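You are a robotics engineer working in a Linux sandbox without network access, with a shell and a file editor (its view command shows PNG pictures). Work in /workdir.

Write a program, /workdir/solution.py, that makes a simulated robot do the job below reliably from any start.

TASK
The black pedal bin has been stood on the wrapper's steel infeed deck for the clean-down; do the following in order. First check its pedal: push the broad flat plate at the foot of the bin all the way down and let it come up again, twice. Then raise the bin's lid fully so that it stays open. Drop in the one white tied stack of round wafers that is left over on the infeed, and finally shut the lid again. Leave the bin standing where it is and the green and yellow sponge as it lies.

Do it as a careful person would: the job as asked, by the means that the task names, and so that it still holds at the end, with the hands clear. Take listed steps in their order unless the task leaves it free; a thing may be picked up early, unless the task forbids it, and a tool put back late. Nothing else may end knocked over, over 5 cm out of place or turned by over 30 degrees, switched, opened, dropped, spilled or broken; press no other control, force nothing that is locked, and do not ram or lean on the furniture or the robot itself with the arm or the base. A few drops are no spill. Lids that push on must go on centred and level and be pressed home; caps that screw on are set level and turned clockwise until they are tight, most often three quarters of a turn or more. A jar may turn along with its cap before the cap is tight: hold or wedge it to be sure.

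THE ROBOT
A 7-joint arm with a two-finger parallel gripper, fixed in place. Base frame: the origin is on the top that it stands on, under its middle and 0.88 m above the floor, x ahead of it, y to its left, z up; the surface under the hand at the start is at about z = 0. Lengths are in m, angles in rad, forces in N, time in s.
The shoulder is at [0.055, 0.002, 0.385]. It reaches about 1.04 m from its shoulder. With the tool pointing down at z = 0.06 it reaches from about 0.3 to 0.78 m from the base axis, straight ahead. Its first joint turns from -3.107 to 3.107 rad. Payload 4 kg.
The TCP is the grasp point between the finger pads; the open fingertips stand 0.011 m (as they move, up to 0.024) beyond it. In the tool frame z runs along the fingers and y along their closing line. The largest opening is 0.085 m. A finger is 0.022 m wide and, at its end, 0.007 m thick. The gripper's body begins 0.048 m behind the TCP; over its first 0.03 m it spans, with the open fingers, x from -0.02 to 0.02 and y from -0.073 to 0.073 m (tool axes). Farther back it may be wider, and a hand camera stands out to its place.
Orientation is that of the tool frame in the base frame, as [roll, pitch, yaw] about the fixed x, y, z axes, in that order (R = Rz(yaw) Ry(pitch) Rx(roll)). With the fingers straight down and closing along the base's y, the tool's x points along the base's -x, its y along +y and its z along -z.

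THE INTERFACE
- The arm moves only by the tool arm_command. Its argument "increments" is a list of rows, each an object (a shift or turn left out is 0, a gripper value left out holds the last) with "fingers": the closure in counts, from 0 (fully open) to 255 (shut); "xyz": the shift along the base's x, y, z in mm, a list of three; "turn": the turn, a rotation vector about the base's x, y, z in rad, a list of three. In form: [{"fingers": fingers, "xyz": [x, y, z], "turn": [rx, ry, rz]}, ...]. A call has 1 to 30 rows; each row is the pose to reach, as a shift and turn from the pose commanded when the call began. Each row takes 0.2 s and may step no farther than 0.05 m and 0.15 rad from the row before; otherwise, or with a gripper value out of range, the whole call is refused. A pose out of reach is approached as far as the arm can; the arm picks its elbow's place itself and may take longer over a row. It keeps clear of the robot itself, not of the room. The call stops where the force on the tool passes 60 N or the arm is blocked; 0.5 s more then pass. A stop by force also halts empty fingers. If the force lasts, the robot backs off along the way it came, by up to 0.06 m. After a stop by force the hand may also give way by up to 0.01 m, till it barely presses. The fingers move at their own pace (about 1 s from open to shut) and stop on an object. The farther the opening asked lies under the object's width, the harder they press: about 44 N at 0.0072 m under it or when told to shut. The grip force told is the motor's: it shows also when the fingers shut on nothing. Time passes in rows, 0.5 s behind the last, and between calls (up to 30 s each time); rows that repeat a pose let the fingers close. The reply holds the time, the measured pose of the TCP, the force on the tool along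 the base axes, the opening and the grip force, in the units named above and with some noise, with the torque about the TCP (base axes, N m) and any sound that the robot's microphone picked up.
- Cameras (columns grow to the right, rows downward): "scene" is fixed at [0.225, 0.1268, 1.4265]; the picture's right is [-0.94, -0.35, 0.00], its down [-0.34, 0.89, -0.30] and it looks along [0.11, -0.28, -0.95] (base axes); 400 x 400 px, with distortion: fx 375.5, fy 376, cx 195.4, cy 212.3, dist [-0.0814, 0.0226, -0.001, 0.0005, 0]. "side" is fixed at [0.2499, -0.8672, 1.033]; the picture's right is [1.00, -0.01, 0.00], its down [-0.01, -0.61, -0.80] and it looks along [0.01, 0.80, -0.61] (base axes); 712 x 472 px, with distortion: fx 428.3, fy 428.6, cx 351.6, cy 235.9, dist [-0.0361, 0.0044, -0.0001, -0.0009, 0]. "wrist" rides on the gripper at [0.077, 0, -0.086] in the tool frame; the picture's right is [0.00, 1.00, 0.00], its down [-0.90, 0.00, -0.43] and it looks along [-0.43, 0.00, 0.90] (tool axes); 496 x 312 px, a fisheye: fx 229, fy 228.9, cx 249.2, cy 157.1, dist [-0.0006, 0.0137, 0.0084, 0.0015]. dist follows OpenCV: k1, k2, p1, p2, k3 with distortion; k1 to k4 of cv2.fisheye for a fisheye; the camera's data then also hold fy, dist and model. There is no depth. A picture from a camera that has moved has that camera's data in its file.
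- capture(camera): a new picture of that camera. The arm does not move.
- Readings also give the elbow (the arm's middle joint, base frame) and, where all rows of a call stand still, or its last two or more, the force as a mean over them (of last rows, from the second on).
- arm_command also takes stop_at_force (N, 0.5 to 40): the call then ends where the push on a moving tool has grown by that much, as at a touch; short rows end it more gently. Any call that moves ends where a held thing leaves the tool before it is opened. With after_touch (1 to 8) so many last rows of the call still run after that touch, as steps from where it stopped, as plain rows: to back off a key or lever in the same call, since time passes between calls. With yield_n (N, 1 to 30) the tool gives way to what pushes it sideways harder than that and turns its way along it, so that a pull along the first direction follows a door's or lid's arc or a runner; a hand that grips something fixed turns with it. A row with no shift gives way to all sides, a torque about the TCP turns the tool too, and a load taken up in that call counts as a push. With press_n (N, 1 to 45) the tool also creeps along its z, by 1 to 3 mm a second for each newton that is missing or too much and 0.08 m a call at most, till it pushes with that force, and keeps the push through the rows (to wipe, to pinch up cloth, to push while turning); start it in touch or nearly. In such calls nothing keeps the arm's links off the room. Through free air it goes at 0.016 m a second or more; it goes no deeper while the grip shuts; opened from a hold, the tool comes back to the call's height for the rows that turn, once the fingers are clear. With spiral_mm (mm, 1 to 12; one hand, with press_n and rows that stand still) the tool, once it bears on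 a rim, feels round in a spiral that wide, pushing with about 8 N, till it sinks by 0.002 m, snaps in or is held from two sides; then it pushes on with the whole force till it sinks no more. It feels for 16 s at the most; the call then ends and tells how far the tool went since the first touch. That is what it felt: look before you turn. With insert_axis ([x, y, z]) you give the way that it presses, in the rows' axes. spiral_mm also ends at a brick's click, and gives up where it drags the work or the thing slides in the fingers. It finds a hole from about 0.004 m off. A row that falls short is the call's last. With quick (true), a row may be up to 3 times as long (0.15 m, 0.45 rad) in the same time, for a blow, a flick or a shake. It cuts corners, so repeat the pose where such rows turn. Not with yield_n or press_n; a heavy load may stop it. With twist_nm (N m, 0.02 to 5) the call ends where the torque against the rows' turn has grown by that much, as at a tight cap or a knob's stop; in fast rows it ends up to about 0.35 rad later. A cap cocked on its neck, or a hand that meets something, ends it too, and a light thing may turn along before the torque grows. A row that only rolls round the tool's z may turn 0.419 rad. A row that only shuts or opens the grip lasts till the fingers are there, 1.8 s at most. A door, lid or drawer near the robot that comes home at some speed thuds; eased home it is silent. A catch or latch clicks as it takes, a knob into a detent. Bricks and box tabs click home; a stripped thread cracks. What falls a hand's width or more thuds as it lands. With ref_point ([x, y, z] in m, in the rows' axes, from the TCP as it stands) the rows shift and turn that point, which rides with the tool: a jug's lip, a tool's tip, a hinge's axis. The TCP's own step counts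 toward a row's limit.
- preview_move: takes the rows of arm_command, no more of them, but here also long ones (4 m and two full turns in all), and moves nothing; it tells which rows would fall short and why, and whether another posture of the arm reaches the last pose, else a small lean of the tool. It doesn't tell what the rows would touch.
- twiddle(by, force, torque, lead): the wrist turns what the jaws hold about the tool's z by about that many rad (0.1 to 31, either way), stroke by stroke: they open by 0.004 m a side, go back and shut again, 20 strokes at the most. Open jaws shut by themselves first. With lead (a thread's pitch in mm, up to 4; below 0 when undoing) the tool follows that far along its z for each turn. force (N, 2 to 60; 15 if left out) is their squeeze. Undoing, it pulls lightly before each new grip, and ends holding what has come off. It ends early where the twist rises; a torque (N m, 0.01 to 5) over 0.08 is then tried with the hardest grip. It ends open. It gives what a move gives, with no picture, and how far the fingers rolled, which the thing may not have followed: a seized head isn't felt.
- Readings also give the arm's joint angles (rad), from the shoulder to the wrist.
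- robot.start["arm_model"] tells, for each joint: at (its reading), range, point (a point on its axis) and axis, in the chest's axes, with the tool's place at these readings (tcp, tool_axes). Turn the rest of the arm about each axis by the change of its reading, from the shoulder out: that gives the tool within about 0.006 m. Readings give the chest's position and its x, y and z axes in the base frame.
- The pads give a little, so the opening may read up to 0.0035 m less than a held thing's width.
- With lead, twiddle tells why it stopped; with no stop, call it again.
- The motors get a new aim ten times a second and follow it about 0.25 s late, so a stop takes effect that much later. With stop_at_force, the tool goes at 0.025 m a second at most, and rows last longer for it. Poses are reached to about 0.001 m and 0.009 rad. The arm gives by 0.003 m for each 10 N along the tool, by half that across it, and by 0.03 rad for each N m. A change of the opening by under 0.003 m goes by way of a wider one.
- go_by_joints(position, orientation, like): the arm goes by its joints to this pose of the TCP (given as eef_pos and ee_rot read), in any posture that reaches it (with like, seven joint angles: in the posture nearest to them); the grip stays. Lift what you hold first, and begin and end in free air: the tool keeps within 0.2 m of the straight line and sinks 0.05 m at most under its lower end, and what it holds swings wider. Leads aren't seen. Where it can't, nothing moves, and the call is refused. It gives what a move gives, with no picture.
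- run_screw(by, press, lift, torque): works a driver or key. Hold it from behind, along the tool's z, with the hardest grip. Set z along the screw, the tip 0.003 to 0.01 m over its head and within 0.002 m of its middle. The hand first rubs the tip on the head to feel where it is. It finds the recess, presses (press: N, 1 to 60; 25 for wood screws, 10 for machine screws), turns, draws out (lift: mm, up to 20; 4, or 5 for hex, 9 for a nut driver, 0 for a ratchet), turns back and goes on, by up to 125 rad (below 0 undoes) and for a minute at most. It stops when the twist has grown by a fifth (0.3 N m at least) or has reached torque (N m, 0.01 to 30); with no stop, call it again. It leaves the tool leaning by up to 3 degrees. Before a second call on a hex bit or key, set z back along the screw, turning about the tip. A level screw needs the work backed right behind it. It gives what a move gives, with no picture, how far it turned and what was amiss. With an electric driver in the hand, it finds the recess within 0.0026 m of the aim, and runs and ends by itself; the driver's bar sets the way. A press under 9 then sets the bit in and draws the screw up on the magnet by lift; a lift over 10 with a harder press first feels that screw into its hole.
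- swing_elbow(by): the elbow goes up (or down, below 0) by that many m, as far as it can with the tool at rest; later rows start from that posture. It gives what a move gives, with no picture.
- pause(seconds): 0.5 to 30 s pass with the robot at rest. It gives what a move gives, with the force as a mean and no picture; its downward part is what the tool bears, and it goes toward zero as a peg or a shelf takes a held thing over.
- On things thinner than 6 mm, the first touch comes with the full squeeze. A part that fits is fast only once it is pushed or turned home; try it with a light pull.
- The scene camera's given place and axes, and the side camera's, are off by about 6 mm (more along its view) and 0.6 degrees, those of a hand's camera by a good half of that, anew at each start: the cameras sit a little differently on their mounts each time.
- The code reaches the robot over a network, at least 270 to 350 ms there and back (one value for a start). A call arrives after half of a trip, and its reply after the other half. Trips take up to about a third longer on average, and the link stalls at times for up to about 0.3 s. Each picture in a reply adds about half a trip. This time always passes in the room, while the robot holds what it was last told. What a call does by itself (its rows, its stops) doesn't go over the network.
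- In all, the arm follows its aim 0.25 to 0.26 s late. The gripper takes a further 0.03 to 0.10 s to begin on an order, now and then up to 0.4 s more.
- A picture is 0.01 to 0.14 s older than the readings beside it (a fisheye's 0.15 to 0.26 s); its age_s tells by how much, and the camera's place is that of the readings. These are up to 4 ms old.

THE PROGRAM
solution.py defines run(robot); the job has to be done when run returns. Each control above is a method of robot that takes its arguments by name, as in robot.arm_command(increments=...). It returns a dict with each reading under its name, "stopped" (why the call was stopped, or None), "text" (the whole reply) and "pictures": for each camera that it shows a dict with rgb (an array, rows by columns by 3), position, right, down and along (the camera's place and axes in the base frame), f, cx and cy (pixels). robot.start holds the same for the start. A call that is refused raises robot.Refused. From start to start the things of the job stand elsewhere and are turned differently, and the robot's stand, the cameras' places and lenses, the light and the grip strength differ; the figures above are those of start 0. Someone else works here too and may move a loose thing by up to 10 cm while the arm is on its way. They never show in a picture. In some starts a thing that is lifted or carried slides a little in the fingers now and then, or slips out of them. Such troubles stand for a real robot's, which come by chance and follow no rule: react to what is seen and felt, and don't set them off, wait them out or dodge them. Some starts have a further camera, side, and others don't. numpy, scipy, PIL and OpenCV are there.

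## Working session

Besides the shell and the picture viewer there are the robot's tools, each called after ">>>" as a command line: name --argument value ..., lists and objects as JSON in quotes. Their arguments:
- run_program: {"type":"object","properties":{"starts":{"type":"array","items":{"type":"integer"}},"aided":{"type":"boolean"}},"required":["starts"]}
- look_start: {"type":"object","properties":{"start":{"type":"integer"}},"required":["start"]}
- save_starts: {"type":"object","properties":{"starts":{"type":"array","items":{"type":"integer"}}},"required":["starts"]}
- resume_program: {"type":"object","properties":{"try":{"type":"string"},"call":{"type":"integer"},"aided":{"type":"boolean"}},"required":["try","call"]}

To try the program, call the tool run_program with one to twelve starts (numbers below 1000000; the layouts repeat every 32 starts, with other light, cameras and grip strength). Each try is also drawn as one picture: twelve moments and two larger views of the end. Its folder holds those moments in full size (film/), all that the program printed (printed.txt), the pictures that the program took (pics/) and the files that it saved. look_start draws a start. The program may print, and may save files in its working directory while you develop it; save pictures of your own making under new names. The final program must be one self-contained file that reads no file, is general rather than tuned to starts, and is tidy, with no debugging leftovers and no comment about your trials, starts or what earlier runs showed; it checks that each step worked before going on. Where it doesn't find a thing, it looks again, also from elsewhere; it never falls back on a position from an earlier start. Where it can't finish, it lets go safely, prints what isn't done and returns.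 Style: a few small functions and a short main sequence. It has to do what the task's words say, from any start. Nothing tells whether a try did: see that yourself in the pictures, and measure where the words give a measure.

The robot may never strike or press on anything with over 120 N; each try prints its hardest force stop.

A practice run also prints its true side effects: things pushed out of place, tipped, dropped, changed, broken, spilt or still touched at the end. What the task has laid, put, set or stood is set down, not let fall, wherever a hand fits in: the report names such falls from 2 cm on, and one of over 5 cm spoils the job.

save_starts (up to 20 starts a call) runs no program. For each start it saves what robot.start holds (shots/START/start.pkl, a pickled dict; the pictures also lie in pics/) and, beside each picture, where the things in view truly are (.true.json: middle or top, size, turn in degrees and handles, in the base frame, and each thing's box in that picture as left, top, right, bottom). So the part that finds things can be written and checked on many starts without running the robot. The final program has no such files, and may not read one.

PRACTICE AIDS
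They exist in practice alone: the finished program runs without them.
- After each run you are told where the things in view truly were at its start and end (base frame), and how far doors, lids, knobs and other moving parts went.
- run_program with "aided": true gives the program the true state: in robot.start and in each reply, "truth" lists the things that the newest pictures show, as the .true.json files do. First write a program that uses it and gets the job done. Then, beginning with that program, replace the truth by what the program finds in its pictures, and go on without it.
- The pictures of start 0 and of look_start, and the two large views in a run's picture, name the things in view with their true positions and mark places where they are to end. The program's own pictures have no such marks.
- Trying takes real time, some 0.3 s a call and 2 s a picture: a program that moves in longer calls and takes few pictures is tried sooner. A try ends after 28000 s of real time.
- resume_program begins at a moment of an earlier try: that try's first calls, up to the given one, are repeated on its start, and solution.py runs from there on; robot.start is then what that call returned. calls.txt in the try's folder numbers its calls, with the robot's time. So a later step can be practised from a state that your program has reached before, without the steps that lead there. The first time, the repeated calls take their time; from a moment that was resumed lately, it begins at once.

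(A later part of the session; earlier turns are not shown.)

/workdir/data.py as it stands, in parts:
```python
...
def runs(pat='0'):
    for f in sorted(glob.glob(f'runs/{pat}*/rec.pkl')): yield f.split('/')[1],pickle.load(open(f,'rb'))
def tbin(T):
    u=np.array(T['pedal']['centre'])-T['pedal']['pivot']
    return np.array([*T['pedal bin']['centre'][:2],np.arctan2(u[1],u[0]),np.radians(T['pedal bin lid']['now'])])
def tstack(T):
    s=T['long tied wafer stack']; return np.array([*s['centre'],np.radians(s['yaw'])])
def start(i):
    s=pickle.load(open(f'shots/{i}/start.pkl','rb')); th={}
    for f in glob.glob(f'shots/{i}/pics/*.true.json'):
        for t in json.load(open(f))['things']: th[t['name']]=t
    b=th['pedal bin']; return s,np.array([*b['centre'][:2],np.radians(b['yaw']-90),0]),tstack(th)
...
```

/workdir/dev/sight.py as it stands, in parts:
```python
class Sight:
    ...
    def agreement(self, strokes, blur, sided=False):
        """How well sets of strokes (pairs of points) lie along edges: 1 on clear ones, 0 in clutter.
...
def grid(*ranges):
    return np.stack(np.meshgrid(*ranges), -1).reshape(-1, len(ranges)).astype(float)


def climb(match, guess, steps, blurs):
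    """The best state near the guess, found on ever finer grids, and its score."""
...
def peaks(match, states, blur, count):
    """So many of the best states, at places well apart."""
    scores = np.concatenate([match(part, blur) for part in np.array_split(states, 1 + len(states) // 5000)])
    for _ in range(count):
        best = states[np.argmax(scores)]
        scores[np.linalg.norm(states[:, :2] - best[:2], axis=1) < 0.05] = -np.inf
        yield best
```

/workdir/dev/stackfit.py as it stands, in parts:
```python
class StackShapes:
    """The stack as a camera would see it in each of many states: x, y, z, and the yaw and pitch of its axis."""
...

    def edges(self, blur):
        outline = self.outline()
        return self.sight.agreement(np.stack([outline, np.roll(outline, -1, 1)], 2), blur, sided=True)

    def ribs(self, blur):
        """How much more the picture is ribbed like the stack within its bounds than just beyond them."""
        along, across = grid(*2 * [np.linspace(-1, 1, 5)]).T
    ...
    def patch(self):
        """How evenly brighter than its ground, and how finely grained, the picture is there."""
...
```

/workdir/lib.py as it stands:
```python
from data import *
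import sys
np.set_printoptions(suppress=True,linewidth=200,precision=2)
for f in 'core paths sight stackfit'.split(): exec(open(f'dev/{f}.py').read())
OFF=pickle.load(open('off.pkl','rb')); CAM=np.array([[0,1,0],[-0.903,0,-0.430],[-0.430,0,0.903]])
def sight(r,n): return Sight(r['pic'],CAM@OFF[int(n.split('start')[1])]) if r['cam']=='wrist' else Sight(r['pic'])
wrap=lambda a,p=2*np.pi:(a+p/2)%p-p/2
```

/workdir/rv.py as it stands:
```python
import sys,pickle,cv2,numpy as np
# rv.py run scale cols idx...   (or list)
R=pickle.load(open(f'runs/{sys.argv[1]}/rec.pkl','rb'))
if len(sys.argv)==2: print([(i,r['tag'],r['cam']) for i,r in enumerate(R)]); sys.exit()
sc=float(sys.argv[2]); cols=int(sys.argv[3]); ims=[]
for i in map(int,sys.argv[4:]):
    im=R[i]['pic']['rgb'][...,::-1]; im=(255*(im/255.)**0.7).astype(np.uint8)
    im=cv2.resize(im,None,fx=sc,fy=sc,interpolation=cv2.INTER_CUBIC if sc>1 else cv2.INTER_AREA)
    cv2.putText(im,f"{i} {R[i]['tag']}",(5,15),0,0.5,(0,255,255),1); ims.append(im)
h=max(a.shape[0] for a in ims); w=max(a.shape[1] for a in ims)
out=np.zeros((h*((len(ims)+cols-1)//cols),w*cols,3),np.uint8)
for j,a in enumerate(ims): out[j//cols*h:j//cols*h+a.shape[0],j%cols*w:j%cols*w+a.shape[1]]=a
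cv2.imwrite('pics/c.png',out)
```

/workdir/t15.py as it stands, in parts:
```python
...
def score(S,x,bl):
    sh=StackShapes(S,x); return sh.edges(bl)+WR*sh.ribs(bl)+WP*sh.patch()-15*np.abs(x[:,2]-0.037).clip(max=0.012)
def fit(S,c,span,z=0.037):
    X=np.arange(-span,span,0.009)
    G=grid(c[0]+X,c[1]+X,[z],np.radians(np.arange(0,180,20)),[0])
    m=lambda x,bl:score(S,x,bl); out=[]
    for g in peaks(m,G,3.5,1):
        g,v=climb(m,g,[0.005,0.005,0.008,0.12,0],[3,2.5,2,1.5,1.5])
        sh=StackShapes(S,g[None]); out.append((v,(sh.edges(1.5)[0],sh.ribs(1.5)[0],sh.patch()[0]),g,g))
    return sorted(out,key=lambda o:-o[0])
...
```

```bash
cd /workdir && python3 - <<'EOF'
s=open('dev/stackfit.py').read()
s=s.replace('''    def edges(self, blur):
        outline = self.outline()
        return self.sight.agreement(np.stack([outline, np.roll(outline, -1, 1)], 2), blur, sided=True)
''','''    def edges(self, blur):
        """How clearly each of its four sides is outlined; below 0 where the ground is the brighter."""
        outline = self.outline()
        sides = np.stack([outline, np.roll(outline, -1, 1)], 2).reshape(-1, 6, 2, 3)
        return self.sight.agreement(sides, blur, sided=True).reshape(-1, 4)
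''')
open('dev/stackfit.py','w').write(s)
s=open('t15.py').read()
s=s.replace("return sh.edges(bl)+","e=sh.edges(bl); return np.maximum(e,-0.7*e).mean(1)+").replace("sh.edges(1.5)[0]","sh.edges(1.5).mean()")
open('t15.py','w').write(s)
EOF
time python3 t15.py 1.5 0.25 & python3 t15.py 1 0.25 > o2.txt; wait; cat o2.txt
```

```text
score edges ribs patch truthscore along across z yaw
[ 1.55  0.83  0.27  1.27  1.52 -0.49  0.19  0.5   0.6   0.25]
[0.21 0.18 0.11 0.32 0.22 1.83 3.16 1.56 3.57 0.06]
[  0.86   0.31  -0.     0.66   0.65  -9.12 -20.72  -5.13  -2.79   0.18]
[ 1.93  1.16  0.51  1.78  1.94  3.36  3.66  7.03 25.19  0.34]
008_start10 18 [  0.86   0.31   0.24   0.77   0.65  -9.12 -20.72  -1.    25.19   0.2 ]
008_start10 12 [ 1.48  0.62  0.43  0.98  1.41 -0.58  3.66  1.95  7.63  0.24]
007_start3 11 [ 1.39  1.1   0.1   0.98  1.21  2.71 -0.48  7.03  0.35  0.29]
008_start5 12 [ 1.53  0.56  0.51  1.15  1.52 -5.47 -1.6  -5.13  0.5   0.2 ]
010_start31 11 [ 1.64  1.16  0.09  1.62  1.62 -0.1  -2.82  3.91 -0.38  0.3 ]
far true
[[ 1.11  0.84 -0.    1.11]
 [ 1.21  0.88  0.1   0.83]
 [ 1.31  0.81  0.11  1.43]
 [ 1.33  0.89  0.18  0.66]]
false
[[ 1.25  0.35  0.5   0.61]
 [ 1.09  0.73  0.21  0.19]
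 [ 1.06  0.59  0.34 -0.14]
 [ 1.06  0.07  0.51  0.54]]
near true
[[0.86 0.31 0.24 0.77]
 [1.12 0.59 0.25 0.73]
 [1.29 0.68 0.26 1.  ]
 [1.37 0.68 0.24 1.3 ]]
false
[[ 0.91  0.28  0.38  0.01]
 [ 0.9   0.35  0.49 -0.74]
 [ 0.73  0.39  0.2   0.16]
 [ 0.71  0.45  0.15  0.13]]
score edges ribs patch truthscore along across z yaw
[ 1.42  0.85  0.26  1.26  1.39 -0.38  0.25  0.54  0.56  0.25]
[0.2  0.17 0.11 0.32 0.21 1.8  3.06 1.24 3.26 0.06]
[  0.75   0.35  -0.03   0.64   0.49  -9.77 -19.85  -1.    -2.37   0.18]
[ 1.77  1.14  0.46  1.77  1.77  3.76  3.35  6.25 23.09  0.34]
008_start10 18 [  0.75   0.35   0.21   0.75   0.49  -9.77 -19.85  -1.    23.09   0.2 ]
008_start10 12 [ 1.27  0.62  0.42  0.95  1.24 -0.71  3.35  1.22  7.59  0.24]
007_start3 11 [ 1.34  1.1   0.09  0.99  1.19  2.44 -0.5   6.25  0.35  0.29]
010_start25 11 [ 1.52  1.03  0.16  1.31  1.27  3.76  2.14  0.   -0.63  0.3 ]
008_start1 16 [ 1.56  0.89  0.23  1.73  1.48 -0.    3.22  0.    0.3   0.3 ]
far true
[[ 1.11  0.86 -0.03  1.12]
 [ 1.16  0.88  0.1   0.83]
 [ 1.24  0.9   0.18  0.64]
 [ 1.25  0.81  0.11  1.43]]
false
[[ 1.    0.35  0.5   0.62]
 [ 0.99  0.74  0.2   0.21]
 [ 0.89  0.59  0.33 -0.13]
 [ 0.87  0.73  0.11  0.1 ]]
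near true
[[0.75 0.35 0.21 0.75]
 [1.   0.59 0.25 0.73]
 [1.17 0.71 0.23 0.99]
 [1.19 0.38 0.42 0.97]]
false
[[ 0.65  0.37  0.48 -0.72]
 [ 0.64  0.57  0.08 -0.05]
 [ 0.64  0.45  0.15  0.17]
 [ 0.63  0.39  0.2   0.18]]
real	1m39.097s
user	1m32.785s
sys	0m5.391s
```

```bash
cd /workdir && cat > t18.py <<'EOF'
from lib import *
def score(S,x,bl):
    sh=StackShapes(S,x); e=sh.edges(bl); return e.mean(1)+sh.patch()
for n,R in runs():
    for k,r in enumerate(R):
        if r['cam']!='wrist': continue
        S=sight(r,n); b=tbin(r['truth']); 
        if b[3]<1.5 or np.hypot(*(S.position-b[:3])[:2])>0.1: continue
        t=tstack(r['truth']); X=np.arange(-0.08,0.081,0.008)
        G=grid(b[0]+X,b[1]+X,[0.062],np.radians(np.arange(0,180,20)),[0]); m=lambda x,bl:score(S,x,bl)
        g,v=climb(m,next(peaks(m,G,2,1)),[0.004,0.004,0,0.1,0],[2,1.5]); sh=StackShapes(S,g[None])
        print(n,k,r['tag'],'%.2f'%v,sh.edges(1.5),sh.patch(),(1000*(g[:3]-t[:3])).round(),(1000*(t[:2]-b[:2])).round())
EOF
python3 t18.py; python3 rv.py 008_start14; python3 rv.py 008_start10
```

```text
007_start18 13 inside 2.62 [[0.85 0.86 0.96 1.03]] [1.7] [0. 1. 1.] [-60. -13.]
007_start3 13 inside 1.24 [[0.67 0.87 0.79 0.7 ]] [0.48] [3. 1. 0.] [ 6. -3.]
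008_start0 13 inside 2.05 [[0.61 0.78 1.04 0.9 ]] [1.22] [0. 4. 0.] [-18. -22.]
008_start1 23 inside 2.14 [[0.86 0.79 0.61 0.85]] [1.37] [0. 3. 0.] [-10.   1.]
008_start11 13 inside 1.85 [[0.68 0.66 0.53 0.77]] [1.19] [-1.  2.  0.] [-5. 10.]
008_start12 13 inside 2.12 [[0.92 0.9  0.94 0.79]] [1.23] [-0.  3.  0.] [  0. -15.]
008_start2 13 inside 1.67 [[0.03 0.68 0.24 0.74]] [1.25] [  1. -11.   0.] [ -1. -17.]
008_start6 13 inside 2.47 [[0.94 0.87 0.77 0.85]] [1.61] [ 3. -0.  0.] [-3.  4.]
008_start7 13 inside 1.51 [[0.81 0.61 0.92 0.86]] [0.71] [-4.  1.  0.] [13. -8.]
008_start8 13 inside 1.99 [[0.58 0.44 0.78 0.4 ]] [1.44] [ 2. -6.  0.] [ 2. -4.]
008_start9 13 inside 2.09 [[0.71 0.85 0.52 0.82]] [1.37] [-4. -4.  0.] [ -8. -12.]
010_start21 13 stack_in_bin 1.71 [[0.96 0.96 0.8  0.61]] [0.87] [3. 1. 0.] [-31.  25.]
010_start25 13 stack_in_bin 1.83 [[0.98 0.91 0.65 1.09]] [0.92] [4. 8. 0.] [12. -2.]
010_start26 13 stack_in_bin 1.78 [[0.6  0.73 0.73 0.73]] [1.09] [-1.  1.  0.] [-2. -1.]
010_start27 14 stack_in_bin 2.16 [[0.98 0.98 0.98 0.84]] [1.21] [ 2.  5. -1.] [-10.  -1.]
010_start28 13 stack_in_bin 2.11 [[1.05 1.23 1.01 1.08]] [1.02] [-1.  0.  0.] [-5. -7.]
010_start29 13 stack_in_bin 2.38 [[0.64 0.9  0.83 0.76]] [1.59] [2. 5. 0.] [-10.   7.]
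010_start30 13 stack_in_bin 1.84 [[0.75 0.98 0.86 0.84]] [0.98] [ 6. -3.  0.] [50. -3.]
010_start31 13 stack_in_bin 1.87 [[0.88 0.62 1.03 1.08]] [0.97] [1. 2. 0.] [-13. -10.]
[(0, 'bin1', 'wrist'), (1, 'bin2', 'wrist'), (2, 'pedal', 'wrist'), (3, 'pedal', 'scene'), (4, 'pedal', 'scene'), (5, 'bin3', 'wrist'), (6, 'raise', 'scene'), (7, 'lid1', 'wrist'), (8, 'lid1', 'scene'), (9, 'stack1', 'scene'), (10, 'stack1', 'side'), (11, 'stack2', 'wrist'), (12, 'stack3', 'wrist'), (13, 'lost', 'wrist'), (14, 'stack1', 'scene'), (15, 'stack1', 'side'), (16, 'stack2', 'wrist'), (17, 'lost', 'wrist'), (18, 'stack1', 'scene'), (19, 'stack1', 'side'), (20, 'stack2', 'wrist'), (21, 'lost', 'wrist'), (22, 'lid2', 'wrist'), (23, 'bin4', 'wrist'), (24, 'bin4', 'scene')]
[(0, 'bin1', 'wrist'), (1, 'bin2', 'wrist'), (2, 'pedal', 'wrist'), (3, 'pedal', 'scene'), (4, 'pedal', 'scene'), (5, 'bin3', 'wrist'), (6, 'raise', 'scene'), (7, 'lid1', 'wrist'), (8, 'lid1', 'scene'), (9, 'stack1', 'scene'), (10, 'stack1', 'side'), (11, 'stack2', 'wrist'), (12, 'stack3', 'wrist'), (13, 'stack3', 'wrist'), (14, 'lost', 'wrist'), (15, 'stack1', 'scene'), (16, 'stack1', 'side'), (17, 'stack2', 'wrist'), (18, 'stack3', 'wrist'), (19, 'lost', 'wrist'), (20, 'stack1', 'scene'), (21, 'stack1', 'side'), (22, 'stack2', 'wrist'), (23, 'lost', 'wrist'), (24, 'lid2', 'wrist'), (25, 'bin4', 'wrist'), (26, 'bin4', 'scene')]
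```

```bash
cd /workdir && cat > t19.py <<'EOF'
from lib import *
for n,R in list(runs('010'))[:3]:
    s,_,_=start(int(n.split('start')[1])); rot=Rotation.from_euler('xyz',s['ee_rot']).as_matrix()
    print(n,1000*(s['pictures']['wrist']['position']-(s['eef_pos']+rot@[0.0769,0,-0.0867])))
    for r in R:
        if r['cam']=='wrist':
            p,rot=r['pose']; print('   ',1000*(r['pic']['position']-(p+rot@[0.0769,0,-0.0867])),1000*rot.T@(r['pic']['position']-p))
print(s.keys(), s['pictures']['wrist'].keys())
EOF
python3 t19.py; cat mock.py m.sh
```

```text
010_start21 [-0.1   1.48  0.1 ]
    [-0.46  1.44  0.05] [ 77.82  -1.11 -86.25]
    [-0.07  1.61  0.13] [ 78.42  -0.01 -86.16]
    [-0.2   1.32  0.19] [ 78.2   -0.11 -86.38]
    [0.02 1.82 0.34] [ 78.13   0.27 -85.34]
    [-0.1   1.49  0.02] [ 77.5   -1.34 -86.42]
    [-0.21  1.41  0.28] [ 76.4   -1.34 -86.99]
    [-0.38  0.92  0.26] [ 76.14  -0.14 -87.37]
    [0.05 1.57 0.4 ] [ 77.99   0.33 -85.55]
    [-0.1   1.15  0.04] [ 77.97  -0.07 -86.28]
010_start22 [ 0.5  0.3 -0.3]
    [0.96 0.42 0.13] [ 77.87   0.13 -86.32]
    [ 0.92  0.54 -0.01] [ 77.24  -0.83 -86.12]
    [0.87 0.52 0.11] [ 76.84  -0.99 -86.44]
    [0.87 0.55 0.03] [ 76.81  -0.98 -86.37]
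    [ 0.92  0.07 -0.02] [ 77.24  -0.77 -86.33]
010_start25 [0.5  0.79 0.  ]
    [0.62 0.77 0.1 ] [ 77.48  -0.77 -86.46]
    [0.32 0.83 0.14] [ 76.35  -0.71 -86.74]
    [ 0.63  1.07 -0.11] [ 75.83  -0.63 -86.64]
    [0.71 1.02 0.12] [ 75.77  -0.11 -86.17]
    [ 0.42  0.68 -0.23] [ 76.44  -0.68 -86.58]
    [ 0.23  1.07 -0.21] [ 76.67  -1.07 -86.49]
    [ 0.5   0.9  -0.11] [ 77.28  -0.89 -86.33]
    [ 0.37  0.91 -0.01] [ 76.06   0.13 -86.21]
    [0.33 0.56 0.01] [ 76.86  -0.61 -86.49]
dict_keys(['stopped', 'text', 't', 'eef_pos', 'ee_rot', 'ft_force', 'torque', 'finger_gap', 'grasp_force', 'joint angles', 'elbow', 'chest position', 'chest axes', 'pictures', 'arm_model']) dict_keys(['position', 'right', 'down', 'along', 'f', 'cx', 'cy', 'fy', 'dist', 'model', 'age_s', 'rgb'])
import pickle,json,glob,time,sys,io,contextlib
for f in 'core paths stub steps dbg'.split(): exec(open(f'dev/{f}.py').read())
class Refused(Exception): pass
class Mock:
    Refused=Refused; mock=True
    def __init__(s,i,rng=None):
        s.start=pickle.load(open(f'shots/{i}/start.pkl','rb')); s.chain=Chain(s.start); s.q=np.array(s.start['joint angles'])
        th={}
        for f in glob.glob(f'shots/{i}/pics/*.true.json'):
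            for t in json.load(open(f))['things']: th[t['name']]=t
        if rng is not None:
            a=rng.uniform(0,6.28); d=rng.uniform(0,0.1); t=th['long tied wafer stack']
            t['centre']=(np.array(t['centre'])+d*heading(a)).tolist(); t['yaw']=rng.uniform(-180,180)
        s.lid=th['pedal bin lid']; s.lid['now']=0
        s.th=list(th.values()); s.start['truth']=s.th; s.t=0; s.legs=0; s.stopped=None
    def rep(s):
        p,r,_,_=s.chain.forward(s.q[None]); st,s.stopped=s.stopped,None
        return dict(t=s.t,eef_pos=p[0].tolist(),ee_rot=Rotation.from_matrix(r[0]).as_euler('xyz').tolist(),stopped=st,ft_force=[0,0,0],finger_gap=0.075,grasp_force=0,truth=s.th,pictures=dict(wrist=0,scene=0,side=0),**{'joint angles':s.q.tolist()})
    def arm_command(s,increments,**k):
        p,r,_,_=s.chain.forward(s.q[None])
        if k.get('stop_at_force')==20: increments=increments[:-8]; s.stopped='force'
        if k.get('stop_at_force')==5: s.lid['now']=94-s.lid['now']
        for row in increments:
            if 'xyz' in row: s.q=s.chain.solve(s.q[None],p+np.array(row['xyz'])/1000,Rotation.from_rotvec(row['turn']).as_matrix()@r,3)[0][0]
        return s.rep()
    def go_by_joints(s,position,orientation,like): s.t+=np.abs(s.q-like).max(); s.legs+=1; s.q=np.array(like); return s.rep()
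    def pause(s,seconds): return s.rep()
    def capture(s,camera): return s.rep()
if __name__=='__main__':
  for i in range(int(sys.argv[1]),32,int(sys.argv[2])):
    r=Mock(i,np.random.default_rng(i+int(sys.argv[3])) if len(sys.argv)>3 else None); t0=time.time(); out=io.StringIO(); REC.clear(); LOG.clear()
    with contextlib.redirect_stdout(out): run(r)
    print(i,round(time.time()-t0),round(r.t,1),r.legs,[l[7:] for l in LOG if 'FAILED' in l][:1],[(LOG[j-1].split('[')[0][10:],l[13:]) for j,l in enumerate(LOG) if l.startswith('=> plan_grasp')],[l for l in LOG if l.startswith('way')],flush=True)
export OMP_NUM_THREADS=1 OPENBLAS_NUM_THREADS=1; (python mock.py 0 2 $1 > /tmp/a.txt & python mock.py 1 2 $1 > /tmp/b.txt; wait); cat /tmp/a.txt /tmp/b.txt | sort -n
```

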